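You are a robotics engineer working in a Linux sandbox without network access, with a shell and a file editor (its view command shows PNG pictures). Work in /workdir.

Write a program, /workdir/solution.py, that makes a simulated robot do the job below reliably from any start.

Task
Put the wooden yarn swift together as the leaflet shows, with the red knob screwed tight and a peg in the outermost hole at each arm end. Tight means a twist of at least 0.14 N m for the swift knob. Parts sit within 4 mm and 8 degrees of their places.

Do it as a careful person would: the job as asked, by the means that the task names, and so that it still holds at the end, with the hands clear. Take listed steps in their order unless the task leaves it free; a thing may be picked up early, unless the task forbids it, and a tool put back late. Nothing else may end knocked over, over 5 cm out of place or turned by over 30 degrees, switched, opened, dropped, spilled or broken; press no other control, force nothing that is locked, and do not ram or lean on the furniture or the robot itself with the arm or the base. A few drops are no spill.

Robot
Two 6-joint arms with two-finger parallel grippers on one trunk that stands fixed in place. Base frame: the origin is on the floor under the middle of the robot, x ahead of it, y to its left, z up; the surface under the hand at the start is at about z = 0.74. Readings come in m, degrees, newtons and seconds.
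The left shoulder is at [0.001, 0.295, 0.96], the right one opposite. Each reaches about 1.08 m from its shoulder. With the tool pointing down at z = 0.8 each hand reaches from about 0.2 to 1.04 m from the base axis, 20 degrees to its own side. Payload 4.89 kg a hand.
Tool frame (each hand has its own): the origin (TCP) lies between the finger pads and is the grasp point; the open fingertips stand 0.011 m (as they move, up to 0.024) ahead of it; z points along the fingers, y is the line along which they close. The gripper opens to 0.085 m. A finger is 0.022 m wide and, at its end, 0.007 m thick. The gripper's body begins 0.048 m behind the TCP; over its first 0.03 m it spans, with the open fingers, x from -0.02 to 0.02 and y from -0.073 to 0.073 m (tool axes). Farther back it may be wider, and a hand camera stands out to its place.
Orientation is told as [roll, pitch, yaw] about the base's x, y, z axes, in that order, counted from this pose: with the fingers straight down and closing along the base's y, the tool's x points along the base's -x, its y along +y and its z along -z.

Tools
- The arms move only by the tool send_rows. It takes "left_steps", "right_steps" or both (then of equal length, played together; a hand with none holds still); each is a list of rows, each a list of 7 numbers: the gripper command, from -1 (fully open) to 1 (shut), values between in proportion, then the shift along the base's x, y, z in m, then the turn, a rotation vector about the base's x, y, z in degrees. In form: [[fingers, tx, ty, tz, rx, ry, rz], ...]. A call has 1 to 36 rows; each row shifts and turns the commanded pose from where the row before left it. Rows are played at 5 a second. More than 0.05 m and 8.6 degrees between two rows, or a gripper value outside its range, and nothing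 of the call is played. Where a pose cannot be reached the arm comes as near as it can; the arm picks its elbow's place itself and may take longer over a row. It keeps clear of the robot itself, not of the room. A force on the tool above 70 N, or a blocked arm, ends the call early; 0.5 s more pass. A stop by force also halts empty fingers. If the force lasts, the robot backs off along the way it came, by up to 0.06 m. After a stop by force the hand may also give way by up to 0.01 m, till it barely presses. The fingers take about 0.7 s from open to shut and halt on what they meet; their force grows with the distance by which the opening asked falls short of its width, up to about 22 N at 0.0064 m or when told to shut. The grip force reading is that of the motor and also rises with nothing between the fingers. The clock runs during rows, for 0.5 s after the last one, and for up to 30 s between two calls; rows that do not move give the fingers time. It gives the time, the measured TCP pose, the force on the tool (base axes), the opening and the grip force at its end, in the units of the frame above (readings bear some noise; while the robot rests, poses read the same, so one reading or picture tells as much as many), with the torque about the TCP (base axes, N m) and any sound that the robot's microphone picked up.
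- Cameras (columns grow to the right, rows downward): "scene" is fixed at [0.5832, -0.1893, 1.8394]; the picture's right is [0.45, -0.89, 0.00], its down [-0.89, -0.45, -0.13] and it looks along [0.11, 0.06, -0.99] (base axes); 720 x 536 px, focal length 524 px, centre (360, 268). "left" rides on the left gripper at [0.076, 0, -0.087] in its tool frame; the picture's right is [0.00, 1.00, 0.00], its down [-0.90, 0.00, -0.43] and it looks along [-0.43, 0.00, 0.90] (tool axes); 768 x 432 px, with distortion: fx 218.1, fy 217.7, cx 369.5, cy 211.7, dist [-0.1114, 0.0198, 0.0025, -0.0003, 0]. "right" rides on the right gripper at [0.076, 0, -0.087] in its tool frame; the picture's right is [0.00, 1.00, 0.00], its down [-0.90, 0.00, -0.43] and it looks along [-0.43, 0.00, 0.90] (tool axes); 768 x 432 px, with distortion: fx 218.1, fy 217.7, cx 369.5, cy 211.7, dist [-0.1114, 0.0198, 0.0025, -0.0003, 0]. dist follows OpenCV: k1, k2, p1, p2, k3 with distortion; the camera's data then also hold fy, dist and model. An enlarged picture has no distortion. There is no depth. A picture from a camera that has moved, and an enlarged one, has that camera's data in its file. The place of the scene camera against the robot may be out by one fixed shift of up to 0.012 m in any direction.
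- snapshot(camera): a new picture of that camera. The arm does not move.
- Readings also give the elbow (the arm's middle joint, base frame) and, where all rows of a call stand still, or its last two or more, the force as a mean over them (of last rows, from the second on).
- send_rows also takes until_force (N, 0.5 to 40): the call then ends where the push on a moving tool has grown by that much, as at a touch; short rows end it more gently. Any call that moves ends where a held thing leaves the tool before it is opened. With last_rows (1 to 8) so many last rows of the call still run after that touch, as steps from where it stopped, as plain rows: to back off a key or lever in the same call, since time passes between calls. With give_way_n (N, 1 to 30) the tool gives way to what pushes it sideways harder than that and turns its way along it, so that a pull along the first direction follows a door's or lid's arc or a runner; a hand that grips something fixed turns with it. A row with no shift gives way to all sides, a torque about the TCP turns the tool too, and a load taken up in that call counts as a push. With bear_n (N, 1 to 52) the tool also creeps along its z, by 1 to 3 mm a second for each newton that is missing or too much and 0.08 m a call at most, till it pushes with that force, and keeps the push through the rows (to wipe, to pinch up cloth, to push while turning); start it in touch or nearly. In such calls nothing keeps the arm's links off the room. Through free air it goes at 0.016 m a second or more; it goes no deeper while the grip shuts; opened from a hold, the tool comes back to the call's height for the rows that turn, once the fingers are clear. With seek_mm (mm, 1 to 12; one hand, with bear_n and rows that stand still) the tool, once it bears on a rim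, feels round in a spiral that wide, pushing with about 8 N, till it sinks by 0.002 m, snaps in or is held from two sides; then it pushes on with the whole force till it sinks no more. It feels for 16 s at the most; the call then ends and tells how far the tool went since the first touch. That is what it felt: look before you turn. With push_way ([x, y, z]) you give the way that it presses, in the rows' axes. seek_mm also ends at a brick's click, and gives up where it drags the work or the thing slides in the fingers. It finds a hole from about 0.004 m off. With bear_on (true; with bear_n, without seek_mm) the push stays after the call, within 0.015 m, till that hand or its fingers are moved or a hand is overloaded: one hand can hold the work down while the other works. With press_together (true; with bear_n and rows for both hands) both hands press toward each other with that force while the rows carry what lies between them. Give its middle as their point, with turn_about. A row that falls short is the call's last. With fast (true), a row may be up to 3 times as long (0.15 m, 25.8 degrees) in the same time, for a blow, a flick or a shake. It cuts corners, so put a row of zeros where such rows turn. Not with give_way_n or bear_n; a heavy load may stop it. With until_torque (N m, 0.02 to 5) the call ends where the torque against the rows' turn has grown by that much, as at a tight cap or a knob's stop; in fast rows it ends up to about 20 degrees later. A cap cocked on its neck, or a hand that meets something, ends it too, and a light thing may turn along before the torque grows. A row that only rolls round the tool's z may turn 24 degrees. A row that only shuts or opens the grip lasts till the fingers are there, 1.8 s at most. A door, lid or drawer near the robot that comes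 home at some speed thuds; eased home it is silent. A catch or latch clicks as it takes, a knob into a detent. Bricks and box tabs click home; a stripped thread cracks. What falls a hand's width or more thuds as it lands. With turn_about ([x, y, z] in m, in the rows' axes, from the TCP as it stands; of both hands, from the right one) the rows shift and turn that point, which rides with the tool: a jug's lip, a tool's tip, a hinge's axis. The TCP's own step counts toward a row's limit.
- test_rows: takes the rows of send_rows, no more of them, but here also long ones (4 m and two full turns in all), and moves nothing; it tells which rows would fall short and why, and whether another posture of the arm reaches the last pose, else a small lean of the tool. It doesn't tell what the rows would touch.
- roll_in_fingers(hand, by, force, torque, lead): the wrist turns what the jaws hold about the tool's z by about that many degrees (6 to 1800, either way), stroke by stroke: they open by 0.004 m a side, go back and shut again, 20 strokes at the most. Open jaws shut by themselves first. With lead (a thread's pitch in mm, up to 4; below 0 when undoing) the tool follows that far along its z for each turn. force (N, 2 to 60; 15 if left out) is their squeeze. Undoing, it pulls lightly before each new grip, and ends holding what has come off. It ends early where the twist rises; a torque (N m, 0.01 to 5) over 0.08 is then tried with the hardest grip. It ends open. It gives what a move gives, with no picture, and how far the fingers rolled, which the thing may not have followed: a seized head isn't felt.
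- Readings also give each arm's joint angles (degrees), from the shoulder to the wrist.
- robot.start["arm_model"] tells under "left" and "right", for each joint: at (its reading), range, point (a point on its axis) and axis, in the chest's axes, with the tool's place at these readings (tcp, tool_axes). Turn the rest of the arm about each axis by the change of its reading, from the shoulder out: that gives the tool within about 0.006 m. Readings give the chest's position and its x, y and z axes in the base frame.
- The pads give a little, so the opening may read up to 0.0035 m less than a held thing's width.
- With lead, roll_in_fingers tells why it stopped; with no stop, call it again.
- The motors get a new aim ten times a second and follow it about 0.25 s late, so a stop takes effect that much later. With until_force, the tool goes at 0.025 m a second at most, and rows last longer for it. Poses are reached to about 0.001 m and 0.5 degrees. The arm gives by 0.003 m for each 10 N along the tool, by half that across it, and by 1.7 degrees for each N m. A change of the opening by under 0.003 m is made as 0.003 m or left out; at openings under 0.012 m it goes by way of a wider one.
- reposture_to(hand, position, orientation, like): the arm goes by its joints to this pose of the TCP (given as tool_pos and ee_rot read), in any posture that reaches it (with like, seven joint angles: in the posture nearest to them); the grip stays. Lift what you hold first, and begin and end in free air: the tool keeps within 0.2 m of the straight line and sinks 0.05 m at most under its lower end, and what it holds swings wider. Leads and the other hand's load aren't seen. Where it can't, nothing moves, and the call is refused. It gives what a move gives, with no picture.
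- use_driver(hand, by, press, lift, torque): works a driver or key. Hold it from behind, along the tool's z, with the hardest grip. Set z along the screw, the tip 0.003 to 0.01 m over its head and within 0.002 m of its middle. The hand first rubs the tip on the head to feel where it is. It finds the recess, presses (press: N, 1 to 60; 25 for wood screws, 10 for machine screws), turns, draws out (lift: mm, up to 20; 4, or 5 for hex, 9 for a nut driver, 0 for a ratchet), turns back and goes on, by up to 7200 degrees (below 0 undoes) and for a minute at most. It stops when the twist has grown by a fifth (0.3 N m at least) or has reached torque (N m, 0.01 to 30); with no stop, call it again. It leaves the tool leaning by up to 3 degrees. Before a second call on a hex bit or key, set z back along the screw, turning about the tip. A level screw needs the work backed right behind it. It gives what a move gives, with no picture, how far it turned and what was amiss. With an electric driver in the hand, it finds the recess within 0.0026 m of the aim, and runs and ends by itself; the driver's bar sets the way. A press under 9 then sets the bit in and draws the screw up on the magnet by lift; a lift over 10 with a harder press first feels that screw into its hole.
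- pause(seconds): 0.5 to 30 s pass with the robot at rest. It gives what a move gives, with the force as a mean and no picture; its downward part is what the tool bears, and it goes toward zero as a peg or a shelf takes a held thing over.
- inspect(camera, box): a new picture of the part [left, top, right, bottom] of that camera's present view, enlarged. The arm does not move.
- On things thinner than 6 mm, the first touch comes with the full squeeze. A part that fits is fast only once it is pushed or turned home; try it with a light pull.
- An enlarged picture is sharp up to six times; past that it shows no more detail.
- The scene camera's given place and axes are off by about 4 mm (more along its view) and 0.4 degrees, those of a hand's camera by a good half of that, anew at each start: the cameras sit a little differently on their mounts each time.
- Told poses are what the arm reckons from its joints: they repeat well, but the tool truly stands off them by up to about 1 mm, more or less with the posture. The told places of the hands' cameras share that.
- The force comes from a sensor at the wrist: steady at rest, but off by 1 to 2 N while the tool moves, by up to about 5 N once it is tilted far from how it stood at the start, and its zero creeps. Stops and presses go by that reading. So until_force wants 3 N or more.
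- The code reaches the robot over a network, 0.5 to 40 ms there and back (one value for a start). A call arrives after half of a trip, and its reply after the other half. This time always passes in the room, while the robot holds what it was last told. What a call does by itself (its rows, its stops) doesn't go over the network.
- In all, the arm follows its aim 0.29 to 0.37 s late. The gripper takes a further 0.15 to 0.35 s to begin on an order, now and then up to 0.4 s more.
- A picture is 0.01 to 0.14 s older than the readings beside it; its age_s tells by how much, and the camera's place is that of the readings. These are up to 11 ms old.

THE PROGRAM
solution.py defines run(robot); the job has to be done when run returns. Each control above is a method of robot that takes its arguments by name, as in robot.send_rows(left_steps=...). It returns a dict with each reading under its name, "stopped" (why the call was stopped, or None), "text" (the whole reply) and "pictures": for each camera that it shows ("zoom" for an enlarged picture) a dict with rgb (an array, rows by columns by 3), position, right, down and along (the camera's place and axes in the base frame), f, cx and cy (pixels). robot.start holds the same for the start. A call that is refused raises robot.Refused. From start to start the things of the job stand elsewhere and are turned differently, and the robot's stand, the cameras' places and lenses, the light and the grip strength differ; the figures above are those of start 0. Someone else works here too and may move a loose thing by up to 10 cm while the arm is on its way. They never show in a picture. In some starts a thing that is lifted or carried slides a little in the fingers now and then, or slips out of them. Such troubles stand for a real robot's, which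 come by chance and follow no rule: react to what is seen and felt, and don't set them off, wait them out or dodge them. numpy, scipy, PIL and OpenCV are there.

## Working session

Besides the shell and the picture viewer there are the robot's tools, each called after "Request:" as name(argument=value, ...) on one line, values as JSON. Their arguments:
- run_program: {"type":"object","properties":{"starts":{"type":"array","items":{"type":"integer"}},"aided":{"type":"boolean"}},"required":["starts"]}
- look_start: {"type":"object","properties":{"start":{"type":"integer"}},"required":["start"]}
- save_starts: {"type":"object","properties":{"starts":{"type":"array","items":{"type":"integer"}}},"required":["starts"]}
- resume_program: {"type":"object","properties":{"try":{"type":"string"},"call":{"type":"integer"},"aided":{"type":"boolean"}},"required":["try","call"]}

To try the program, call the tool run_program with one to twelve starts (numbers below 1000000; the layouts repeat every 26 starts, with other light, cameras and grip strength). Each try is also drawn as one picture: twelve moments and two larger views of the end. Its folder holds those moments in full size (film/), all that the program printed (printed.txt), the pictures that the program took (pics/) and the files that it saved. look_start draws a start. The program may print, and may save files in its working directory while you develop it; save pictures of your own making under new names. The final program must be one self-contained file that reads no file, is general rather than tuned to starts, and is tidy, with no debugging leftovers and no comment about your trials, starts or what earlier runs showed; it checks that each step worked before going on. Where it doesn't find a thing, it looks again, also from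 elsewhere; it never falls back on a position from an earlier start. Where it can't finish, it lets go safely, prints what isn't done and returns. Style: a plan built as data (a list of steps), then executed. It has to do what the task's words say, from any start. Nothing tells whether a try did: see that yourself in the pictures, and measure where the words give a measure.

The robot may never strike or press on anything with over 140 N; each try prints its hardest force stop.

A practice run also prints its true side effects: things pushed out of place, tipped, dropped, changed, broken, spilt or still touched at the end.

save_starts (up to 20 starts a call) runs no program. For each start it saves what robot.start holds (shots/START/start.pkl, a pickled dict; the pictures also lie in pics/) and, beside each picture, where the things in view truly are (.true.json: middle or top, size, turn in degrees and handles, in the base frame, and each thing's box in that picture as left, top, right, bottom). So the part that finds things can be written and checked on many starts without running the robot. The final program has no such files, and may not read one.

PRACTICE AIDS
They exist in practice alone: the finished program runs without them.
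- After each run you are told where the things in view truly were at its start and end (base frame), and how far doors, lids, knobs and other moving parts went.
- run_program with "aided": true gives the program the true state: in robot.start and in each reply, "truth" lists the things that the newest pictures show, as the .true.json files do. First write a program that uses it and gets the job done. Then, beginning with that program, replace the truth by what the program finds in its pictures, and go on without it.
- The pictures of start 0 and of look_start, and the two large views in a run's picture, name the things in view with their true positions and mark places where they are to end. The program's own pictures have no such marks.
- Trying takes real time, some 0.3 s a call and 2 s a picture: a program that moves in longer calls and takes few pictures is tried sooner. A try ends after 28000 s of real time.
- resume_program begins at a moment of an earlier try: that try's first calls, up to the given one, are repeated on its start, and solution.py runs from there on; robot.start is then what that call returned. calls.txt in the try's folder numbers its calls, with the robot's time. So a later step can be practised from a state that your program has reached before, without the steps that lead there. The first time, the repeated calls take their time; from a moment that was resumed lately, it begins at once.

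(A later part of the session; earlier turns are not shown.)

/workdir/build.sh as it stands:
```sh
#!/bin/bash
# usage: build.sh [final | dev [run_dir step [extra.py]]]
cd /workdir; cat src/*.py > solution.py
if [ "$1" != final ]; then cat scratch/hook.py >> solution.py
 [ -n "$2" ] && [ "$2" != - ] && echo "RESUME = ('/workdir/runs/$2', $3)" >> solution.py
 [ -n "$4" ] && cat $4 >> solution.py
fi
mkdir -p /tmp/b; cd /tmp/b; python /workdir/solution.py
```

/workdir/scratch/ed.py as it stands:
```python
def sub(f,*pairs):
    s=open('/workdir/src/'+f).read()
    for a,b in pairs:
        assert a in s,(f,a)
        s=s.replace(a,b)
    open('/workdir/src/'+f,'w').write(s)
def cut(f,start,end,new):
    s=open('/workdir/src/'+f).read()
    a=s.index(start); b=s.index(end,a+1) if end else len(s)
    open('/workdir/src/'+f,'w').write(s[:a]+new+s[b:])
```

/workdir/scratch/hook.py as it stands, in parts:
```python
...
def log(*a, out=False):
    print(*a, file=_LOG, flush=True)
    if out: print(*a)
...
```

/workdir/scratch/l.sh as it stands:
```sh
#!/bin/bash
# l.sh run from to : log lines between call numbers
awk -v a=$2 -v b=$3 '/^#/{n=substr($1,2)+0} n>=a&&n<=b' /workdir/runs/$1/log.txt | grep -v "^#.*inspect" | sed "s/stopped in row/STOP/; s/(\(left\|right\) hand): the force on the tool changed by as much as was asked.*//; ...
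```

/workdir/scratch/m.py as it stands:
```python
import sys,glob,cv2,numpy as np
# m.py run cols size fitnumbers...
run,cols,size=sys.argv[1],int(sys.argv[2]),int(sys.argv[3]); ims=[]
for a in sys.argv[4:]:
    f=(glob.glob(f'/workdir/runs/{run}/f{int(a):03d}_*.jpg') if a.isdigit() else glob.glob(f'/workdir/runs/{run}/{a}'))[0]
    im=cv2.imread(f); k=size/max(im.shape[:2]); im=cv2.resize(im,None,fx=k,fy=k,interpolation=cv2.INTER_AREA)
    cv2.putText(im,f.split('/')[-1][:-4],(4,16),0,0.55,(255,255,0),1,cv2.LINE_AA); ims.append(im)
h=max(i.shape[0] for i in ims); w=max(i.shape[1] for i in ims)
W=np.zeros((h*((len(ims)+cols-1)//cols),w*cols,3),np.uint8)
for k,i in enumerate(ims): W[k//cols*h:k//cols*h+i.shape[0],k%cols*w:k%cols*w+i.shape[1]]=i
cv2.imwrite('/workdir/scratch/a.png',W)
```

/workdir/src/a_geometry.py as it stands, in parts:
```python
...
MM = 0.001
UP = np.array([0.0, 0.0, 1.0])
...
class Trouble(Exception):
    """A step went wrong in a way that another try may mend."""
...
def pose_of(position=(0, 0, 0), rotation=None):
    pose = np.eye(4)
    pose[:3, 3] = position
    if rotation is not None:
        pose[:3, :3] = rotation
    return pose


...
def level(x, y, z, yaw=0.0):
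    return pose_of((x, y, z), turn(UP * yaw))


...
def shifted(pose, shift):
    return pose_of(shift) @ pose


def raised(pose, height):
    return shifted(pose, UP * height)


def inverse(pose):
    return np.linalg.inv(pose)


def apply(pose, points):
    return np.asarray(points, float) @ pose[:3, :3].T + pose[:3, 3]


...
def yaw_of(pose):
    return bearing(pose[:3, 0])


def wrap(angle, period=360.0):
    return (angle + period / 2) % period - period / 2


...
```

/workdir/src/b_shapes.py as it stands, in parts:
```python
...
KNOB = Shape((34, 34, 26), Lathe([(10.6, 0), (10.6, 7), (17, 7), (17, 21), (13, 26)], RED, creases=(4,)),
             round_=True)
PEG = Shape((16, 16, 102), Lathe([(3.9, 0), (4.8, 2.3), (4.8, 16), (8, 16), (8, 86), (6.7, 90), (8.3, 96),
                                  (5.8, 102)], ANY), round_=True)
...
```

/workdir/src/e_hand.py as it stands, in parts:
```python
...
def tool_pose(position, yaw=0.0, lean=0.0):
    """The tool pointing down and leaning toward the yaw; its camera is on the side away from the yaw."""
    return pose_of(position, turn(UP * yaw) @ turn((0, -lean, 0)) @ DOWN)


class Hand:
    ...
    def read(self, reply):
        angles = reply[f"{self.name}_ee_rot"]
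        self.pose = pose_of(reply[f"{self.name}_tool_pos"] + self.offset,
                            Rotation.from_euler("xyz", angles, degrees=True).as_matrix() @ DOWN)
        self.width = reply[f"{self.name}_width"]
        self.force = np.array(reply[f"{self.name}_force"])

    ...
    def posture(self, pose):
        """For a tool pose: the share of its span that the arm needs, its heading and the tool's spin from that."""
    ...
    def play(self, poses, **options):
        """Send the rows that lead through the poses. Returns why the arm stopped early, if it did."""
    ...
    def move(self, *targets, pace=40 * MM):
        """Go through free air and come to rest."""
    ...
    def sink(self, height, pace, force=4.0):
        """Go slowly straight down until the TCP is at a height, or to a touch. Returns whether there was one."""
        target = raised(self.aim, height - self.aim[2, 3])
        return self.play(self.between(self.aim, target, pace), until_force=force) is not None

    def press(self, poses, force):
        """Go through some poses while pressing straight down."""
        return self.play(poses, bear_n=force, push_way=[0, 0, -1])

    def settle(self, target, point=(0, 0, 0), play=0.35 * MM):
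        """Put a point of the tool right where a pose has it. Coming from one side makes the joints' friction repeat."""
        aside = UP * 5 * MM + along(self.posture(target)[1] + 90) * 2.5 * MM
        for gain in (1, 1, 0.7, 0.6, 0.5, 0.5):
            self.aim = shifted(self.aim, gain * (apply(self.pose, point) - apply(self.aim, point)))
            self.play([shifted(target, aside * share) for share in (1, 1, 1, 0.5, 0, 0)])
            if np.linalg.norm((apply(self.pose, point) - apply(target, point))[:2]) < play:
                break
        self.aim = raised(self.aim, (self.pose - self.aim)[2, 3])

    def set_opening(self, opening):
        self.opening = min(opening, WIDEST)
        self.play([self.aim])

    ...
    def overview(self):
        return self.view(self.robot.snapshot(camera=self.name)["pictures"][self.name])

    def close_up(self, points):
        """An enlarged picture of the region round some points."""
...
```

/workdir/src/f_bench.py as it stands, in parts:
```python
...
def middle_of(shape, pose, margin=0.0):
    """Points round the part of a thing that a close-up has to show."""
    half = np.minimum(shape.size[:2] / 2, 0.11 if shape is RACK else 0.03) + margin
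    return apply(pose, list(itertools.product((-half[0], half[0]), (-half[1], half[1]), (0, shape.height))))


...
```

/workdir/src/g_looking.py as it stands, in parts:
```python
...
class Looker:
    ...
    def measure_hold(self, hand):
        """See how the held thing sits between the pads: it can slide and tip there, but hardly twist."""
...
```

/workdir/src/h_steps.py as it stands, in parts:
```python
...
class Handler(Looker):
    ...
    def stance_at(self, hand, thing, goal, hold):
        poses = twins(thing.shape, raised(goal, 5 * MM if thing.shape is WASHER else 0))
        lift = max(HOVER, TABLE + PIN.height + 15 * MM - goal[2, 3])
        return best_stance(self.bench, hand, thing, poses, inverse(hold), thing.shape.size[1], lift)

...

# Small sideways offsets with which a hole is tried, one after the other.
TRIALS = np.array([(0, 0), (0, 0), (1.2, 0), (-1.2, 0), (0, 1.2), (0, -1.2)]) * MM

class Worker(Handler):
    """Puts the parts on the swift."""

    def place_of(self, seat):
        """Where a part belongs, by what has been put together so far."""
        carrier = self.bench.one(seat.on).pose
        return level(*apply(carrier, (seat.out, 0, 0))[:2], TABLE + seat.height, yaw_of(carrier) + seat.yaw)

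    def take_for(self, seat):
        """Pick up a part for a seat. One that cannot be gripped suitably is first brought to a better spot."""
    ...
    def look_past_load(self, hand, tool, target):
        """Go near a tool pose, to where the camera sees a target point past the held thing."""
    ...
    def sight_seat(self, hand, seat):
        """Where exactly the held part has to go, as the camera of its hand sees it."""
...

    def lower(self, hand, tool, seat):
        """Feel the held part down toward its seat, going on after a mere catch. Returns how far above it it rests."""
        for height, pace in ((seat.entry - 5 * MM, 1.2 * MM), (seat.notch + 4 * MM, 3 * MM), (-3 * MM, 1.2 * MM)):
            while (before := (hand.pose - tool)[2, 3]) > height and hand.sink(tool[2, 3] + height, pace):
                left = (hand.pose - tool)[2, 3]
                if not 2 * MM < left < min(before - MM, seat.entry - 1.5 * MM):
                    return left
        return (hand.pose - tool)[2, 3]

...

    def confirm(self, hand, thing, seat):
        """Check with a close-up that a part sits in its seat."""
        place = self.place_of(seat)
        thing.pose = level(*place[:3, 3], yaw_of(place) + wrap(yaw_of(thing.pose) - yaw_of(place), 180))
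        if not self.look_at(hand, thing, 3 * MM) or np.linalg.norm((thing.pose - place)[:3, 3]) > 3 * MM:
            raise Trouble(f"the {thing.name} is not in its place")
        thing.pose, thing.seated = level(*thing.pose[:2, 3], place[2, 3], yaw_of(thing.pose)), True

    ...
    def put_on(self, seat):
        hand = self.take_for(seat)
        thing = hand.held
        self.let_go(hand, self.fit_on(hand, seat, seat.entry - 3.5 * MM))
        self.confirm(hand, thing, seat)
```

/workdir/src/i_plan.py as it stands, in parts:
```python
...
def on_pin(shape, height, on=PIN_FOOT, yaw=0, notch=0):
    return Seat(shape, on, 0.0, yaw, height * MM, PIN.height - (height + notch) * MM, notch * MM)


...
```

Request:
resume_program(try="runs/025_start4", call=119)

```text
start 4: the program ran to its end; ended at 328 s after 43 calls; force stops 0; side effects: swift washer1 is still touched; picture: runs/026_start4/film.png
truly, at the start (base frame, m): 
truly, at the end (base frame, m): swift foot with axle middle [0.754, -0.104, 0.781], turned 113.0 degrees; swift cross foot middle [0.754, -0.104, 0.752], turned 23.0 degrees; swift hub middle [0.754, -0.103, 0.775], turned -133.0 degrees; swift arm middle [0.638, 0.115, 0.749], turned 89.0 degrees; swift arm middle [0.622, -0.448, 0.749], turned -90.0 degrees; yarn peg middle [0.814, -0.418, 0.797], turned -100.0 degrees; yarn peg middle [0.805, -0.467, 0.797], turned -100.0 degrees; yarn peg middle [0.796, -0.516, 0.797], turned -100.0 degrees; yarn peg middle [0.787, -0.565, 0.797], turned -100.0 degrees; brass washer middle [0.754, -0.104, 0.84], turned -77.0 degrees; brass washer middle [0.732, -0.52, 0.755], turned -100.0 degrees; swift knob middle [0.835, 0.191, 0.753], turned 114.0 degrees; swift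 leaflet middle [1.149, -0.16, 0.873], turned -90.0 degrees; peg block middle [0.768, -0.486, 0.751], turned -100.0 degrees
== end 7 (call 119, t 0, real 0)
   LOWER left 36.8 of 37 WASHER
left [-1.7 -1.2  3.5]
   LOWER left 36.7 of 37 WASHER
left [0.7 0.8 3.6]
   LOWER left 3.5 of 37 WASHER
```

```bash
cd /workdir && scratch/l.sh 026_start4 128 170 330 | grep -v "6r d"
```

```text
 fit2 WASHER #128 [798.8 -92. 836.8] yaw 12.3 sl 0.2 d[-0.7 -0. 0. ] score 0.93 body:0.91 hole:0.94
 fit3 WASHER #128 [798.9 -92. 836.8] yaw 12.3 sl 0.2 d[0. 0. -0.] score 0.93 body:0.91 hole:0.94
 HOLD True [0.7 0.1 19.8] [0.1 0.1 -0. ]
 fit4 GROUP #129 [753.3 -100.6 740.2] yaw -67.1 sl 0.0 d[0. 0.2 0.2] score 0.63 body:0.70 hole:0.06 pin:0.78 side:0.97
 fit5 PIN #129 [753.1 -100.5 740. ] yaw -67.1 sl 0.0 d[-0.2 0. 0. ] score 0.82 pin:0.82
#130 t260.2 r 7r d[-43.1 -6.6 0. ] -> [756.3 -99.4 856.3] [0.3, -0.1, 12.3] w32.0 F[0.5, 0.0, 0.1] T[0.0, 0.07, -0.01] e70.2
#137 t273.4 r 8r d[0. 0. -8.7] uf4.0 -> [756.3 -99.6 842.6] [0.2, -0.1, 12.3] w32.0 F[0.3, -0.1, 1.1] T[0.02, 0.08, 0.0] STOP 8 
 LOWER left 36.8 of 37 WASHER
#138 t280.3 r 3r d[0. 0. 0.] {'bear_n': 6, 'seek_mm': 4, 'push_way': [0, 0, -1]} -> [754. -100.8 809.3] [0.0, -0.3, 12.7] w32.0 F[0.2, 0.0, 1.5] T[0.02, 0.06, 0.01] STOP 3 (right hand): it sank and bears again, or is held from two sides; the commanded pose is now the measured one e73.0
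left [-1.7 -1.2 3.5]
#139 t283.0 r 10r d[0. 0. 47.8] -> [754.2 -100.8 856.8] [0.0, -0.3, 12.7] w32.0 F[0.3, 0.0, -0.5] T[0.0, 0.05, -0.03] e71.0
 fit6 WASHER #141 [797.9 -90.5 837.1] yaw 12.7 sl 1.3 d[-0. 0. 0.2] score 0.93 body:0.91 hole:0.95
 fit7 WASHER #141 [798. -90.5 836.9] yaw 12.7 sl 1.2 d[0.1 0. -0.2] score 0.93 body:0.91 hole:0.94
 HOLD True [0.6 0.1 19.8] [-0.1 1.4 0. ]
 fit8 GROUP #142 [753.2 -100.7 740.2] yaw -67.0 sl 0.0 d[-0.1 -0.1 0.2] score 0.70 body:0.74 hole:0.33 pin:0.78 side:0.96
 fit9 PIN #142 [753. -100.6 740. ] yaw -67.0 sl 0.0 d[-0.2 0. 0. ] score 0.86 pin:0.86
#143 t287.9 r 7r d[-45.7 -12.7 0. ] -> [752.9 -103.3 857. ] [0.1, -1.0, 12.7] w32.0 F[0.7, 0.1, 0.4] T[0.0, 0.11, 0.0] e72.3
#150 t301.0 r 8r d[0. 0. -9.2] uf4.0 -> [752.1 -103.3 842.5] [-0.2, -1.4, 12.7] w32.0 F[-0.2, -0.2, 1.5] T[0.03, 0.02, 0.01] STOP 8 
 LOWER left 36.7 of 37 WASHER
#151 t308.1 r 3r d[0. 0. 0.] {'bear_n': 6, 'seek_mm': 4, 'push_way': [0, 0, -1]} -> [752.9 -102.4 809.4] [0.0, -1.3, 12.7] w32.0 F[0.1, -0.1, 1.0] T[0.0, 0.03, 0.01] STOP 3 (right hand): it sank and bears again, or is held from two sides; the commanded pose is now the measured one e74.4
left [0.7 0.8 3.6]
#152 t310.7 r 10r d[0. 0. 47.7] -> [752.9 -102.4 856.9] [0.0, -1.3, 12.7] w32.0 F[0.4, 0.0, -0.4] T[-0.01, 0.06, -0.01] e72.5
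 fit10 WASHER #154 [797.3 -90.9 837.3] yaw 12.7 sl 0.7 d[-0.1 -0. 0.3] score 0.94 body:0.91 hole:0.98
 fit11 WASHER #154 [797.5 -90.8 837. ] yaw 12.7 sl 0.9 d[0.2 0. -0.3] score 0.94 body:0.91 hole:0.97
 HOLD True [0.5 0.1 19.8] [-0.1 0.4 0. ]
 fit12 GROUP #155 [752.8 -102. 740.1] yaw -67.1 sl 0.0 d[-0.3 0.1 0.1] score 0.73 body:0.84 hole:0.35 pin:0.76 side:0.95
 fit13 PIN #155 [752.6 -102. 740. ] yaw -67.1 sl 0.0 d[-0.2 0. 0. ] score 0.82 pin:0.82
#156 t315.6 r 7r d[-44.2 -11.3 -0. ] -> [753.6 -102.1 857.2] [-0.3, -0.2, 12.9] w32.0 F[0.4, -0.3, 0.0] T[0.06, 0.06, -0.01] e71.0
#158 t319.7 r 8r d[0. 0. -9.1] uf4.0 -> [753.3 -102.1 838.2] [-0.3, -0.2, 12.9] w32.0 F[0.2, -0.2, 0.4] T[0.02, 0.03, 0.01] e72.0
#159 t322.3 r 10r d[0. 0. -28.3] uf4.0 -> [753.1 -101.9 810.4] [-0.3, -0.2, 12.9] w32.0 F[0.3, -0.1, 0.3] T[0.01, 0.06, 0.0] e73.0
 LOWER left 3.5 of 37 WASHER
#162 t327.8 r 10r d[0. 0. 47.8] -> [752.9 -102.1 857.4] [-0.3, -0.2, 12.9] w32.0 F[0.9, -0.5, -0.4] T[0.07, 0.13, -0.01] e71.1
```

```bash
cd /workdir && cat > /tmp/e.py <<'EOF'
exec(open('/workdir/scratch/ed.py').read())
cut('h_steps.py', "# Small sideways offsets", "class Worker", "")
cut('h_steps.py', "    def lower(self", "    def confirm(", '''    def line_up(self, hand, seat):
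        """Bring the held part just over its seat. Returns the tool's pose with the part seated, and the stance."""
        thing, goal = hand.held, self.place_of(seat)
        stance = self.stance_at(hand, thing, goal, hand.hold)
        if stance.pose is None:
            raise Trouble(f"the {thing.name} sits badly in the fingers")
        yaw, clear = yaw_of(stance.pose), seat.entry + seat.notch + (22 if thing.shape is PEG else 14) * MM
        mouth = goal[:3, 3] + UP * (seat.entry + seat.notch)
        self.look_past_load(hand, raised(level(*goal[:3, 3], yaw), clear) @ inverse(hand.hold), mouth)
        self.measure_hold(hand)
        seen = self.sight_seat(hand, seat)
        yaw += 0 if thing.shape.round else wrap(yaw_of(seen) - yaw, 180)
        tool = level(*seen[:3, 3], yaw) @ inverse(hand.hold)
        hand.move(raised(tool, clear), pace=10 * MM)
        hand.settle(raised(tool, seat.entry + 4 * MM), apply(hand.hold, UP * seat.notch))
        return tool, stance

    def lower(self, hand, tool, seat):
        """Feel the held part down toward its seat, going on after a mere catch. Returns how far above it it rests."""
        for height, pace in ((seat.entry - 5 * MM, 1.2 * MM), (seat.notch + 4 * MM, 3 * MM), (-3 * MM, 1.2 * MM)):
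            while (before := (hand.pose - tool)[2, 3]) > height and hand.sink(tool[2, 3] + height, pace):
                left = (hand.pose - tool)[2, 3]
                if not 2 * MM < left < min(before - MM, seat.entry - 3 * MM):
                    return left
        return (hand.pose - tool)[2, 3]

    def fit_on(self, hand, seat):
        """Lower the held part into its seat, feeling for the hole if need be. Returns the opening to let go with."""
        for _ in range(3):
            tool, stance = self.line_up(hand, seat)
            left = self.lower(hand, tool, seat)
            if abs(left - seat.entry) < 4 * MM:
                hand.press([hand.aim] * 3, 6, seek_mm=4)
                left = self.lower(hand, tool, seat)
            if left < 5.5 * MM:
                return stance.opening
            hand.move(raised(hand.aim, seat.entry + 14 * MM - left), pace=6 * MM)
        raise Trouble(f"the {hand.held.name} does not go into its place")

''')
sub('h_steps.py', ("self.fit_on(hand, seat, seat.entry - 3.5 * MM)", "self.fit_on(hand, seat)"))
sub('e_hand.py', ("def press(self, poses, force):", "def press(self, poses, force, **options):"), ("push_way=[0, 0, -1])", "push_way=[0, 0, -1], **options)"),
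    ("for gain in (1, 1, 0.7, 0.6, 0.5, 0.5):", "for gain in (1, 1, 0.7, 0.5):"), ("play=0.35 * MM", "play=0.4 * MM"))
EOF
python /tmp/e.py; ./build.sh dev 025_start4 7
```

```text
(no output)
```

Request:
resume_program(try="runs/025_start4", call=119)

```text
start 4: the program ran to its end; ended at 420 s after 98 calls; force stops 0; side effects: none; picture: runs/027_start4/film.png
truly, at the start (base frame, m): 
truly, at the end (base frame, m): swift foot with axle middle [0.754, -0.103, 0.781], turned 113.0 degrees; swift cross foot middle [0.754, -0.102, 0.752], turned 23.0 degrees; swift hub middle [0.755, -0.102, 0.775], turned -133.0 degrees; swift arm middle [0.755, -0.102, 0.798], turned -22.0 degrees; swift arm middle [0.755, -0.102, 0.798], turned 68.0 degrees; yarn peg middle [0.814, -0.418, 0.797], turned -100.0 degrees; yarn peg middle [0.805, -0.467, 0.797], turned -100.0 degrees; yarn peg middle [0.796, -0.516, 0.797], turned -100.0 degrees; yarn peg middle [0.787, -0.565, 0.797], turned -100.0 degrees; brass washer middle [0.754, -0.103, 0.787], turned -77.0 degrees; brass washer middle [0.754, -0.102, 0.808], turned -77.0 degrees; swift knob middle [0.835, 0.191, 0.753], turned 114.0 degrees; swift leaflet middle [1.149, -0.16, 0.873], turned -90.0 degrees; peg block middle [0.768, -0.486, 0.751], turned -100.0 degrees
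== 7 put on the first washer (call 119, t 0, real 0)
   LOWER left 2.3 of 37 WASHER
== 8 put on the lower arm (call 140, t 276.7, real 52)
   LOWER left -0.4 of 34 LOWER_ARM
== 9 lay the upper arm over it (call 157, t 308.0, real 84)
   LOWER left 10.6 of 25 UPPER_ARM
   LOWER left 10.4 of 25 UPPER_ARM
   LOWER left -0.5 of 25 UPPER_ARM
== 10 put on the second washer (call 199, t 384.9, real 180)
   LOWER left 2.5 of 16 WASHER
== end 11 (call 217, t 420.0, real 235)
```

```bash
cd /workdir && scratch/l.sh 027_start4 150 200 200 | grep -v " 6r d"; python scratch/m.py 027_start4 3 520 19 21 22 23 31 35
```

```text
#150 t296.1 r 7r d[-16.2 -42.3 0.2] -> [785.9 -114.7 864.4] [-0.1, -0.1, -22.3] w30.1 F[0.3, 0.1, -1.1] T[0.0, 0.01, 0.0] e64.4
#152 t300.2 r 8r d[0. 0. -8.9] uf4.0 -> [786.5 -114.2 846. ] [-0.1, -0.1, -22.3] w30.1 F[0.0, 0.0, -0.6] T[-0.01, -0.03, 0.01] e65.1
#153 t302.6 r 9r d[0. 0. -25.3] uf4.0 -> [786.5 -114.2 820.6] [-0.1, -0.1, -22.3] w30.1 F[-0.1, -0.3, -0.6] T[0.03, -0.05, 0.01] e66.2
 LOWER left -0.4 of 34 LOWER_ARM
#155 t305.9 r 1r d[0. 0. 0.] -> [786.8 -114.5 816.1] [-0.1, 0.0, -22.3] w44.5 F[0.3, -0.3, 0.8] T[0.03, 0.05, 0.01] e66.3
#156 t308.0 r 7r d[0. 0. 45.] -> [786.6 -114.4 860.7] [-0.1, 0.1, -22.3] w44.5 F[0.2, 0.2, 0.0] T[-0.02, 0.04, -0.01] e64.3
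 fit12 LOWER_ARM #157 [753.2 -100.7 789.1] yaw -22.2 sl 0.0 d[0.1 -0.1 0.1] score 0.80 hole:0.35 lip:1.00 notch:0.90 side:0.97
== 9 lay the upper arm over it (call 157, t 308.0, real 84)
 GRIP 0.0s ('right', 'upper arm', 'cost', 0.0, (0.3), 'open', 44, '[622.2 -481.3 766.7] yaw 90.2 sl 0.0')
#158 t312.4 r 14r d[-164.7 -366.8 -49.4] -> [621.4 -481.8 812. ] [0.2, -0.2, -89.9] w60.5 F[0.2, 0.2, 0.1] T[-0.02, 0.03, -0.01] e112.1
 fit13 UPPER_ARM #159 [622.1 -446.4 739.8] yaw -89.8 sl 0.0 d[-0. -0.2 -0.2] score 0.98 hole:0.96 side:1.00
#161 t317.1 r 10r d[0. 0. -34.6] uf5 -> [622.1 -481.2 766.5] [0.2, -0.2, -89.9] w44.5 F[0.3, 0.0, 0.9] T[0.01, 0.06, 0.01] e113.1
#162 t319.1 r 1r d[0. 0. 0.] -> [622.1 -481.2 766.6] [0.2, -0.2, -89.9] w30.1 F[0.2, 0.2, 0.8] T[-0.04, 0.01, 0.03] e113.2
#163 t320.6 r 4r d[0. 0. 15.] -> [622. -481.2 781.2] [0.2, -0.3, -89.9] w30.1 F[-0.2, 0.2, -1.8] T[-0.06, -0.03, -0.02] e112.9
#164 t328.2 r 29r d[102.6 430.2 82.3] -> [724.5 -51.2 863.9] [0.3, -0.2, 67.7] w30.1 F[0.2, 0.0, -0.9] T[0.04, 0.02, 0.01] e71.3
 fit14 UPPER_ARM #165 [711.1 -82.8 837.1] yaw 67.8 sl 0.8 d[-0.1 -0.2 0.1] score 0.99 hole:0.99 side:1.00
 fit15 UPPER_ARM #165 [711.1 -82.8 836.9] yaw 67.8 sl 1.0 d[0. 0. -0.1] score 1.00 hole:1.00 side:1.00
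 HOLD True [35.2 0. 26.6] [0.1 1.2 -0.1]
 fit16 GROUP #166 [753.2 -100.9 739.7] yaw -67.2 sl 0.0 d[0.1 0.4 -0.3] score 0.78 body:0.84 hole:0.12 lip:0.96 notch:0.83 pin:0.81 side:0.88 sockets:1.00
 fit17 PIN #166 [753.2 -100.9 740. ] yaw -67.2 sl 0.0 d[0. -0. -0.] score 0.78 pin:0.78
 fit18 LOWER_ARM #166 [753.5 -100.8 788.8] yaw -22.3 sl 0.0 d[-0.2 0. -0.2] score 0.76 hole:0.12 lip:0.95 notch:0.78 side:0.94 sockets:1.00
#167 t331.6 r 7r d[41.7 -17.6 0.7] -> [765.2 -68.3 864.7] [0.2, -1.3, 67.7] w30.1 F[0.0, -0.3, -1.4] T[0.08, -0.01, -0.01] e65.2
#171 t339.4 r 8r d[0. 0. -9.] uf4.0 -> [766.6 -68.9 836.6] [0.2, -1.3, 67.7] w30.1 F[0.1, -0.2, -1.2] T[0.06, 0.01, 0.01] e66.4
#172 t340.6 r 3r d[0. 0. -7.3] uf4.0 -> [766.9 -68.8 829.3] [0.2, -1.3, 67.7] w30.1 F[0.0, -0.4, -0.8] T[0.1, -0.01, 0.02] e66.6
#173 t342.4 r 14r d[0. 0. -16.] uf4.0 -> [766.9 -68.9 827. ] [0.2, -1.2, 67.7] w30.1 F[0.1, 0.1, 0.7] T[0.0, 0.0, 0.01] STOP 6 
#174 t343.8 r 12r d[0. 0. -13.6] uf4.0 -> [766.9 -68.9 827. ] [0.2, -1.2, 67.7] w30.1 F[0.3, -0.1, 1.2] T[0.02, 0.04, 0.02] STOP 4 
 LOWER left 10.6 of 25 UPPER_ARM
#175 t345.9 r 7r d[0. 0. 28.7] -> [766.4 -68.9 855.4] [0.2, -1.3, 67.7] w30.1 F[0.0, -0.2, -1.4] T[0.06, 0.0, 0.0] e65.4
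 fit19 UPPER_ARM #177 [711.4 -83.2 836.9] yaw 67.8 sl 0.1 d[-0. -0.1 0.2] score 0.99 hole:0.98 side:1.00
 fit20 UPPER_ARM #177 [711.4 -83.1 836.7] yaw 67.8 sl 0.1 d[0. 0. -0.2] score 0.95 hole:0.96 side:0.94
 HOLD True [35.3 0. 26.6] [0.1 1.4 -0.1]
 fit21 GROUP #178 [753.3 -100.8 739.9] yaw -67.2 sl 0.0 d[0.1 0.1 -0.1] score 0.77 body:0.85 hole:0.14 lip:1.00 notch:0.80 pin:0.72 side:0.89 sockets:1.00
 fit22 PIN #178 [753.3 -100.8 740. ] yaw -67.2 sl 0.0 d[-0. -0. -0.] score 0.72 pin:0.72
 fit23 LOWER_ARM #178 [753.5 -100.7 788.8] yaw -22.3 sl 0.0 d[-0.1 0. -0. ] score 0.78 hole:0.06 lip:0.95 notch:0.95 side:0.94 sockets:1.00
#179 t351.1 r 7r d[41.5 -17.2 0.1] -> [766.2 -68.6 864.3] [0.2, -1.3, 67.7] w30.1 F[0.1, -0.1, -1.2] T[0.05, 0.01, 0.0] e65.1
#183 t358.9 r 8r d[0. 0. -8.9] uf4.0 -> [766.3 -69. 836.9] [0.2, -1.3, 67.7] w30.1 F[0.2, -0.3, -0.8] T[0.07, 0.02, 0.0] e66.4
#184 t360.1 r 3r d[0. 0. -7.3] uf4.0 -> [766.5 -68.9 829.7] [0.2, -1.3, 67.7] w30.1 F[0.3, -0.1, -0.7] T[0.04, 0.03, 0.02] e66.6
#185 t361.9 r 14r d[0. 0. -16.] uf4.0 -> [767. -68.7 827. ] [0.2, -1.2, 67.7] w30.1 F[0.0, -0.1, 0.8] T[0.0, 0.02, 0.01] STOP 6 
#186 t363.2 r 12r d[0. 0. -13.5] uf4.0 -> [767. -68.7 826.9] [0.1, -1.0, 67.7] w30.1 F[0.3, -0.3, 1.0] T[0.01, 0.05, 0.02] STOP 4 
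 LOWER left 10.4 of 25 UPPER_ARM
#187 t365.3 r 7r d[0. 0. 28.9] -> [766.6 -69. 856.2] [0.1, -1.6, 67.7] w30.1 F[0.2, -0.3, -1.7] T[0.08, 0.03, -0.01] e65.8
 fit24 UPPER_ARM #189 [712. -82.5 837.7] yaw 67.7 sl 0.1 d[-0.1 -0.1 0.2] score 0.95 hole:0.96 side:0.94
 fit25 UPPER_ARM #189 [712. -82.4 837.6] yaw 67.7 sl 0.1 d[0. 0.1 -0.2] score 0.95 hole:0.96 side:0.94
 HOLD True [35.3 0. 26.6] [0.2 1.7 -0.1]
 fit26 GROUP #190 [753.6 -100.8 740. ] yaw -67.2 sl 0.0 d[0.2 0. 0. ] score 0.79 body:0.91 hole:0.06 lip:0.96 notch:0.84 pin:0.85 side:0.91 sockets:1.00
 fit27 PIN #190 [753.5 -100.8 740. ] yaw -67.2 sl 0.0 d[-0. 0. -0.] score 0.85 pin:0.85
 fit28 LOWER_ARM #190 [753.7 -100.7 788.8] yaw -22.3 sl 0.0 d[-0. 0. 0.] score 0.77 hole:0.06 lip:1.00 notch:0.90 side:0.91 sockets:1.00
#191 t370.5 r 7r d[41.6 -17.3 0.2] -> [766.4 -69.6 864.7] [0.0, -2.2, 67.6] w30.1 F[-0.4, -0.4, -1.2] T[0.08, -0.05, -0.01] e66.0
#194 t376.5 r 8r d[0. 0. -8.5] uf4.0 -> [766.6 -69.3 837. ] [0.0, -2.2, 67.7] w30.1 F[0.0, -0.2, -1.0] T[0.06, 0.0, 0.0] e67.2
#195 t377.7 r 3r d[0. 0. -7.3] uf4.0 -> [766.4 -69.3 829.5] [0.0, -2.2, 67.7] w30.1 F[0.4, -0.4, -0.7] T[0.08, 0.06, 0.01] e67.6
#196 t381.6 r 14r d[0. 0. -16.] uf4.0 -> [766.5 -69.1 816.2] [0.0, -1.8, 67.6] w30.1 F[0.4, -0.1, 0.9] T[-0.02, 0.06, 0.02] STOP 14 
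 LOWER left -0.5 of 25 UPPER_ARM
#197 t382.9 r 1r d[0. 0. 0.] -> [766.4 -69.2 816.2] [-0.1, -2.3, 67.6] w44.5 F[-0.1, -0.4, 0.6] T[0.05, 0.0, 0.01] e68.2
#198 t384.9 r 7r d[0. 0. 45.] -> [766.6 -69.2 861.4] [-0.1, -2.3, 67.6] w44.5 F[0.1, -0.1, -0.2] T[0.02, 0.03, -0.02] e66.2
 fit29 UPPER_ARM #199 [753.7 -99.8 790.1] yaw 67.7 sl 0.0 d[-0. -0.5 1.1] score 0.82 hole:0.64 side:1.00
== 10 put on the second washer (call 199, t 384.9, real 180)
 GRIP 2.4s ('right', 'washer', 'cost', 0.0, (0.4), 'open', 46, '[731.9 -516.4 775. ] yaw 169.7 sl 0.0')
#200 t391.7 r 15r d[-34.6 -447.3 -41.2] -> [732.6 -517.4 820.7] [0.1, -0.3, -10.4] w62.5 F[0.3, -0.1, 0.2] T[0.01, 0.06, 0.0] e90.8
```

```bash
cd /workdir && cat > scratch/x_seek.py <<'EOF'
SEAT = PLAN[9][2]
PLAN = PLAN[:9]
def extra(w):
    seat = SEAT
    hand = w.take_for(seat); thing = hand.held
    for dyaw, dx, mode in ((0, 0, 's'), (0, .8, 's'), (2.5, 0, 's'), (0, 0, 'w'), (0, .8, 'w'), (2.5, 0, 'w'), (-4, 0, 'w')):
        tool, stance = w.line_up(hand, seat)
        c = pose_of((tool @ hand.hold)[:3, 3])
        hand.play([shifted(c @ level(0, 0, 0, dyaw) @ inverse(c) @ hand.aim, (dx * MM, 0, 0))] * 2)
        left = w.lower(hand, tool, seat)
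        for k in range(2):
          if left > 5.5 * MM:
            if mode == 's' or left > 15 * MM:
                hand.press([hand.aim] * 3, 6, seek_mm=3)
            else:
                a = np.linspace(0, 4 * np.pi, 25)
                hand.press([shifted(c @ level(0, 0, 0, 3 * np.sin(t / 2)) @ inverse(c) @ hand.aim, np.array([np.cos(t), np.sin(t), 0]) * 1.0 * MM * (0 < t < 12.5)) for t in a], 3)
            log(mode, dyaw, dx, 'left', (hand.pose - tool)[:3, 3] * 1000, out=True)
            left = w.lower(hand, tool, seat)
        hand.move(raised(hand.aim, seat.entry + 14 * MM - left), pace=6 * MM)
EOF
./build.sh dev 027_start4 9 scratch/x_seek.py
```

```text
(no output)
```

Request:
resume_program(try="runs/027_start4", call=157)

```text
start 4: the program ran to its end; ended at 498 s after 100 calls; force stops 0; side effects: swift arm2 is still touched; picture: runs/028_start4/film.png
truly, at the start (base frame, m): 
truly, at the end (base frame, m): swift foot with axle middle [0.755, -0.101, 0.781], turned 113.0 degrees; swift cross foot middle [0.755, -0.101, 0.752], turned 23.0 degrees; swift hub middle [0.755, -0.101, 0.775], turned -133.0 degrees; swift arm middle [0.755, -0.101, 0.798], turned -24.0 degrees; swift arm middle [0.755, -0.1, 0.836], turned 66.0 degrees; yarn peg middle [0.814, -0.418, 0.797], turned -100.0 degrees; yarn peg middle [0.805, -0.467, 0.797], turned -100.0 degrees; yarn peg middle [0.796, -0.516, 0.797], turned -100.0 degrees; yarn peg middle [0.787, -0.565, 0.797], turned -100.0 degrees; brass washer middle [0.755, -0.101, 0.787], turned -78.0 degrees; brass washer middle [0.732, -0.52, 0.755], turned -100.0 degrees; swift knob middle [0.835, 0.191, 0.753], turned 114.0 degrees; swift leaflet middle [1.149,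 -0.16, 0.873], turned -90.0 degrees; peg block middle [0.768, -0.486, 0.751], turned -100.0 degrees
== end 9 (call 157, t 0, real 0)
   LOWER left 10.9 of 25 UPPER_ARM
s 0 0 left [-0.6 -0.  -1.2]
   LOWER left -1.2 of 25 UPPER_ARM
   LOWER left 9.9 of 25 UPPER_ARM
s 0 0.8 left [-0.8 -0.4 -2.9]
   LOWER left -2.9 of 25 UPPER_ARM
   LOWER left -0.5 of 25 UPPER_ARM
   LOWER left 23.5 of 25 UPPER_ARM
w 0 0 left [-0.1  0.  -1.8]
   LOWER left -1.8 of 25 UPPER_ARM
   LOWER left 10.0 of 25 UPPER_ARM
w 0 0.8 left [ 0.8 -0.3 -0.9]
   LOWER left -1.2 of 25 UPPER_ARM
   LOWER left 9.9 of 25 UPPER_ARM
w 2.5 0 left [-2.   0.3  4.6]
   LOWER left -0.8 of 25 UPPER_ARM
   LOWER left 8.0 of 25 UPPER_ARM
w -4 0 left [ 2.2 -1.1 -1.2]
   LOWER left -1.4 of 25 UPPER_ARM
```

```bash
cd /workdir && cat > /tmp/e.py <<'EOF'
exec(open('/workdir/scratch/ed.py').read())
sub('h_steps.py', ('''            if abs(left - seat.entry) < 4 * MM:
                hand.press([hand.aim] * 3, 6, seek_mm=4)
                left = self.lower(hand, tool, seat)
''', '''            for _ in range(2):
                if 5.5 * MM < left < seat.entry + 4 * MM:
                    hand.press([hand.aim] * 3, 5, seek_mm=4)
                    left = self.lower(hand, tool, seat)
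'''))
EOF
python /tmp/e.py
cat > scratch/x_knob.py <<'EOF'
def extra(w):
    seat = on_pin(KNOB, 70)
    hand = w.take_for(seat); thing = hand.held
    tool, stance = w.line_up(hand, seat)
    hand.sink(tool[2, 3], 1.0 * MM)
    log('left', (hand.pose - tool)[:3, 3] * 1000, hand.posture(hand.pose), out=True)
    hand.close_up(middle_of(KNOB, hand.pose @ hand.hold, 25 * MM))
    for k in range(3):
        c = pose_of((hand.aim @ hand.hold)[:3, 3])
        hand.press([c @ level(0, 0, 0, -a) @ inverse(c) @ hand.aim for a in np.arange(0, 41, 8)], 3)
        log('left', (hand.pose - tool)[:3, 3] * 1000, hand.posture(hand.pose), out=True)
    for k in range(3):
        r = w.robot.roll_in_fingers(hand=hand.name, by=720, force=15, torque=0.2, lead=1.25)
        hand.read(r); log('left', (hand.pose - tool)[:3, 3] * 1000, r['text'][:600], {k: v for k, v in r.items() if not k.startswith(('left', 'right', 'chest', 'text'))}, out=True)
        hand.close_up(middle_of(KNOB, hand.pose @ hand.hold, 25 * MM))
EOF
./build.sh dev 027_start4 11 scratch/x_knob.py
```

```text
(no output)
```

Request:
resume_program(try="runs/027_start4", call=217)

```text
start 4: the program ran to its end; ended at 622 s after 24 calls; force stops 0; side effects: none; picture: runs/029_start4/film.png
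truly, at the start (base frame, m): 
truly, at the end (base frame, m): swift foot with axle middle [0.753, -0.102, 0.781], turned 2.0 degrees; swift cross foot middle [0.753, -0.102, 0.752], turned -87.0 degrees; swift hub middle [0.753, -0.103, 0.775], turned 117.0 degrees; swift arm middle [0.753, -0.103, 0.798], turned -129.0 degrees; swift arm middle [0.753, -0.103, 0.798], turned -39.0 degrees; yarn peg middle [0.814, -0.418, 0.797], turned -100.0 degrees; yarn peg middle [0.805, -0.467, 0.797], turned -100.0 degrees; yarn peg middle [0.796, -0.516, 0.797], turned -100.0 degrees; brass washer middle [0.753, -0.102, 0.808], turned 177.0 degrees; swift knob middle [0.753, -0.102, 0.824], turned -11.0 degrees; swift leaflet middle [1.149, -0.16, 0.873], turned -90.0 degrees; peg block middle [0.768, -0.486, 0.751], turned -100.0 degrees
(0.9082134068001358))
left [0.1 0.2 8.5] (np.float64(0.9425506108367986), np.float64(-28.15098306827883), np.float64(-39.249284934881956))
left [-0.   0.2  8.3] (np.float64(0.941830532738043), np.float64(-28.158779220419348), np.float64(-78.94189322758284))
left [-0.1  0.3  8.2] (np.float64(0.9414049972337778), np.float64(-28.125297249829764), np.float64(-119.27508001730511))
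left [1.1 0.6 6.1] t: 509.9
left_tool_pos: [0.7556, -0.1025, 0.8478]
left_ee_rot: [0.3, 0.5, -147.2]
left_force: [-0.8, -0.2, 0.2]
left_mean force: [-0.69, -0.1, 0.1]
left_torque: [0.0, -0.1, -0.01]
left_width: 0.0508
left_finger_force: 0.0
left_joint angles: [28.1, 61.4, 0.0, 39.6, 101.4, 90.3, -119.0]
left_elbow: [0.386, 0.238, 1.1638]
right_tool_pos: [0.4992, -0.68, 1.049]
right_ee_rot: [0.4, 0.1, 0.0]
right_force: [0.2, 0.1, 0.3]
right_mean force: [0.07, -0.27, 0.33]
right_torque: [-0.02, 0.02, 0.01]
right_width: 0.0455
right_finger_force: 0.0
right_joint angles: [-45.9, 1.7, 0.0, 102.0, 103.4, 89.8, -45.9]
 {'stopped': None, 't': 509.9, 'fingers rolled': 720.0, 'strokes': 5, 'pictures': {}}
left [-0.5  0.4  4.5] t: 562.5
left_tool_pos: [0.754, -0.1027, 0.8462]
left_ee_rot: [1.1, 0.1, -146.8]
left_force: [-0.3, 0.0, 0.5]
left_mean force: [-0.27, 0.18, 0.47]
left_torque: [0.0, -0.05, 0.0]
left_width: 0.0508
left_finger_force: 0.1
left_joint angles: [28.0, 60.7, 0.0, 41.4, 103.1, 89.6, -118.8]
left_elbow: [0.3839, 0.2401, 1.1679]
right_tool_pos: [0.4992, -0.68, 1.049]
right_ee_rot: [0.4, 0.1, 0.0]
right_force: [-0.1, -0.1, 0.2]
right_mean force: [-0.03, -0.2, 0.11]
right_torque: [0.01, -0.01, 0.0]
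right_width: 0.0455
right_finger_force: 0.0
right_joint angles: [-45.9, 1.7, 0.0, 102.0, 103.4, 89.8, -45.9] {'stopped': None, 't': 562.5, 'fingers rolled': 720.0, 'strokes': 5, 'pictures': {}}
left [-1.8  0.9  2.4] t: 622.4
left_tool_pos: [0.7527, -0.1022, 0.8441]
left_ee_rot: [0.2, -1.3, -86.5]
left_force: [-0.5, -0.4, -0.1]
left_mean force: [-0.38, -0.41, -0.1]
left_torque: [0.07, -0.06, -0.01]
left_width: 0.05
left_finger_force: 0.0
left_joint angles: [27.8, 60.5, 0.0, 41.9, 103.3, 89.0, -58.7]
left_elbow: [0.3842, 0.2409, 1.1692]
right_tool_pos: [0.4992, -0.68, 1.049]
right_ee_rot: [0.4, 0.1, 0.0]
right_force: [0.1, -0.4, 0.2]
right_mean force: [0.08, -0.39, 0.04]
right_torque: [0.06, 0.0, 0.0]
right_width: 0.0455
right_finger_force: 0.0
right_joint angles: [-45.9, 1.7, 0.0, 102.0, 103.4, 89.8, -45.9 {'stopped': None, 't': 622.4, 'fingers rolled': 720.0, 'strokes': 5, 'pictures': {}}
```

```bash
cd /workdir && scratch/l.sh 029_start4 217 260 420 | grep -v "^left\|^right\|^ *$"; ls runs/029_start4/pics; python scratch/m.py 029_start4 3 500 $(cd runs/029_start4; ls pics/*zoom*.png | tail -6) 'film/08*' 'film/10*' 'film/11*'
```

```text
#218 t424.7 r 19r d[-252.9 -579.3 174.7] -> [499.3 -680.3 1048.9] [0.4, 0.1, 0.0] w45.5 F[0.1, 0.4, 0.2] T[-0.07, 0.03, 0.0] e102.0
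 TEXT 
#219 t429.0 l 16r d[337.5 -326.4 -235.8] -> [835.6 192.2 814.6] [0.0, 0.2, -10.0] w64.4 F[-0.5, 0.0, -0.3] T[0.01, -0.06, -0.02] e60.8
 fit1 KNOB #220 [835.9 191.2 739.9] yaw 0.0 sl 0.0 d[0.5 -0.4 -0.1] score 0.90 body:0.90
#221 t431.0 l 6r d[0.3 -1. -9.2] -> [836.7 191.8 805.5] [0.0, 0.2, -10.0] w48.4 F[-1.0, -0.5, 0.0] T[0.07, -0.14, -0.01] e60.8
#222 t432.9 l 6r d[-0.8 -0.6 -0.1] -> [836.2 191. 804.6] [0.0, 0.2, -10.0] w48.4 F[-0.7, -0.1, 0.3] T[0.01, -0.08, -0.02] e60.9
#223 t435.5 l 10r d[0. 0. -34.2] uf5 -> [835.5 191.3 771.5] [0.0, 0.2, -10.0] w48.4 F[-0.1, -0.2, -0.1] T[0.05, -0.01, 0.0] e62.0
#224 t437.6 l 1r d[0. 0. 0.] -> [835.6 191.4 771.7] [0.0, 0.2, -10.0] w34.0 F[-0.2, -0.1, 0.4] T[0.05, -0.03, 0.0] e62.0
#225 t439.0 l 4r d[0. 0. 15.] -> [836. 191.2 786.3] [0.0, 0.2, -10.0] w34.0 F[-0.1, -0.2, -0.2] T[0.02, -0.01, -0.02] e61.6
#226 t443.5 l 17r d[-21.9 -272.4 83.6] -> [813.6 -81.6 870.8] [-0.3, 0.1, -27.2] w34.0 F[-0.3, 0.3, 0.4] T[-0.05, -0.04, -0.02] e14.7
 fit2 KNOB #227 [813.8 -81.8 839.1] yaw -27.2 sl 0.4 d[0.2 0.2 0.1] score 0.93 body:0.93
 fit3 KNOB #227 [813.9 -81.8 839. ] yaw -27.2 sl 0.4 d[0.1 -0.1 -0.1] score 0.93 body:0.93
 HOLD True [-0.2 0.2 30.5] [0. 0. 0.]
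 fit4 GROUP #228 [754.9 -103.3 740.2] yaw -67.3 sl 0.0 d[-0.3 -0.3 0.2] score 0.72 body:0.88 end:0.62 hole:0.27 lip:0.71 pin:0.81 side:0.77 sockets:1.00
 fit5 PIN #228 [754.8 -103. 740. ] yaw -67.3 sl 0.0 d[-0.1 0.3 -0. ] score 0.87 pin:0.87
#229 t446.9 l 9r d[-59.5 -21.9 -0. ] -> [754.4 -103.1 869.9] [0.2, 0.1, -27.2] w34.0 F[-0.5, -0.2, 0.1] T[0.02, -0.06, -0.01] e37.2
#230 t448.7 l 6r d[0.1 -0.2 -10.9] -> [754.5 -103.3 859.6] [0.2, 0.1, -27.2] w34.0 F[-0.9, 0.1, 0.1] T[-0.02, -0.12, -0.01] e38.0
#231 t451.8 l 18r d[0. 0. -17.9] uf4.0 -> [754.7 -102.8 850.3] [0.1, 0.1, -27.2] w34.0 F[-0.3, 0.6, 0.3] T[-0.03, -0.03, -0.01] STOP 13 
#233 t453.7 l 6r d[-0.1 0.2 0. ] {'bear_n': 3, 'push_way': [0, 0, -1]} -> [754.6 -102.9 850.2] [0.2, 0.1, -67.4] w34.0 F[0.0, 0.2, 2.7] T[0.07, -0.07, 0.03] e38.8
#234 t455.6 l 6r d[0.1 0.2 0. ] {'bear_n': 3, 'push_way': [0, 0, -1]} -> [754.5 -102.9 850. ] [0.2, 0.2, -107.1] w34.0 F[0.3, 0.1, 3.2] T[0.06, -0.11, 0.03] e39.2
#235 t457.4 l 6r d[0.2 0.1 0. ] {'bear_n': 3, 'push_way': [0, 0, -1]} -> [754.4 -102.8 849.9] [0.1, 0.2, -147.4] w34.0 F[-0.2, 0.2, 3.0] T[0.02, -0.07, 0.03] e39.3
#236 t509.9 roll l 0r d {'hand': 'left', 'by': 720, 'force': 15, 'torque': 0.2, 'lead': 1.25} -> [755.6 -102.5 847.8] [0.3, 0.5, -147.2] w50.8 F[-0.8, -0.2, 0.2] T[0.0, -0.1, -0.01] e39.6
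 TEXT fingers rolled: 720.0 | strokes: 5
 {'stopped': None, 't': 509.9, 'fingers rolled': 720.0, 'strokes': 5, 'pictures': {}}
#238 t562.5 roll l 0r d {'hand': 'left', 'by': 720, 'force': 15, 'torque': 0.2, 'lead': 1.25} -> [754. -102.7 846.2] [1.1, 0.1, -146.8] w50.8 F[-0.3, 0.0, 0.5] T[0.0, -0.05, 0.0] e41.4
 TEXT fingers rolled: 720.0 | strokes: 5
#240 t622.4 roll l 0r d {'hand': 'left', 'by': 720, 'force': 15, 'torque': 0.2, 'lead': 1.25} -> [752.7 -102.2 844.1] [0.2, -1.3, -86.5] w50.0 F[-0.5, -0.4, -0.1] T[0.07, -0.06, -0.01] e41.9
 TEXT fingers rolled: 720.0 | strokes: 5
261_zoom.json
261_zoom.png
265_zoom.json
265_zoom.png
272_zoom.json
272_zoom.png
273_zoom.json
273_zoom.png
278_zoom.json
278_zoom.png
284_zoom.json
284_zoom.png
287_zoom.json
287_zoom.png
290_zoom.json
290_zoom.png
```

View /workdir/scratch/a.png

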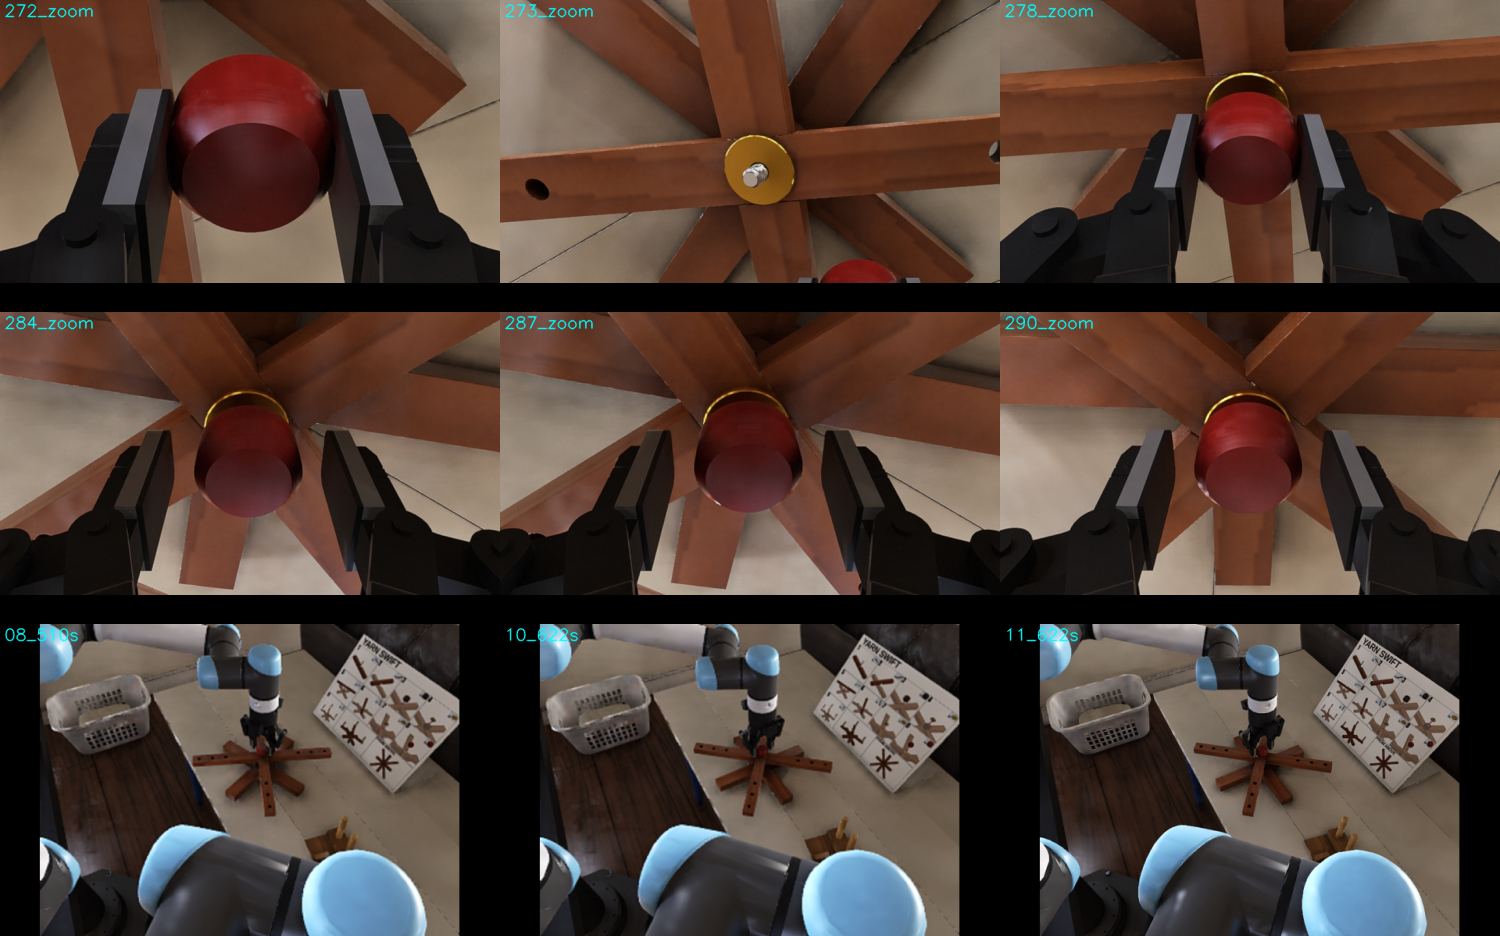

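```bash
cd /workdir && sed -n '236,243p' runs/029_start4/calls.txt | cut -c1-150
cat > scratch/x_knob2.py <<'EOF'
def extra(w):
    hand = w.hands[0]; hand.aim = hand.pose
    r = w.robot.roll_in_fingers(hand=hand.name, by=1080, force=15, torque=0.07, lead=1.25)
    hand.read(r); hand.aim = hand.pose
    log({k: v for k, v in r.items() if not k.startswith(('left', 'right', 'chest', 'text'))}, out=True)
    hand.overview()
    hand.opening = 50 * MM
    h = hand.posture(hand.aim)[1]
    hand.move(tool_pose(hand.aim[:3, 3], h + 60))
    hand.set_opening(0)
    def twist(n, step): return [hand.aim @ level(0, 0, 0, step * k) for k in range(n + 1)]
    for force in (0, 0, 0, 0, 0, 6, 6, 12, 12, 12):
        if force: hand.press([hand.aim] * 5 + twist(4, 1), force)
        else: hand.play(twist(4, 1))
        hand.overview()
    hand.set_opening(50 * MM)
EOF
./build.sh dev 027_start4 11 scratch/x_knob2.py
```

```text
236 509.9 s roll_in_fingers
237 510.0 s inspect
238 562.5 s roll_in_fingers
239 562.5 s inspect
240 622.4 s roll_in_fingers
241 622.4 s inspect
```

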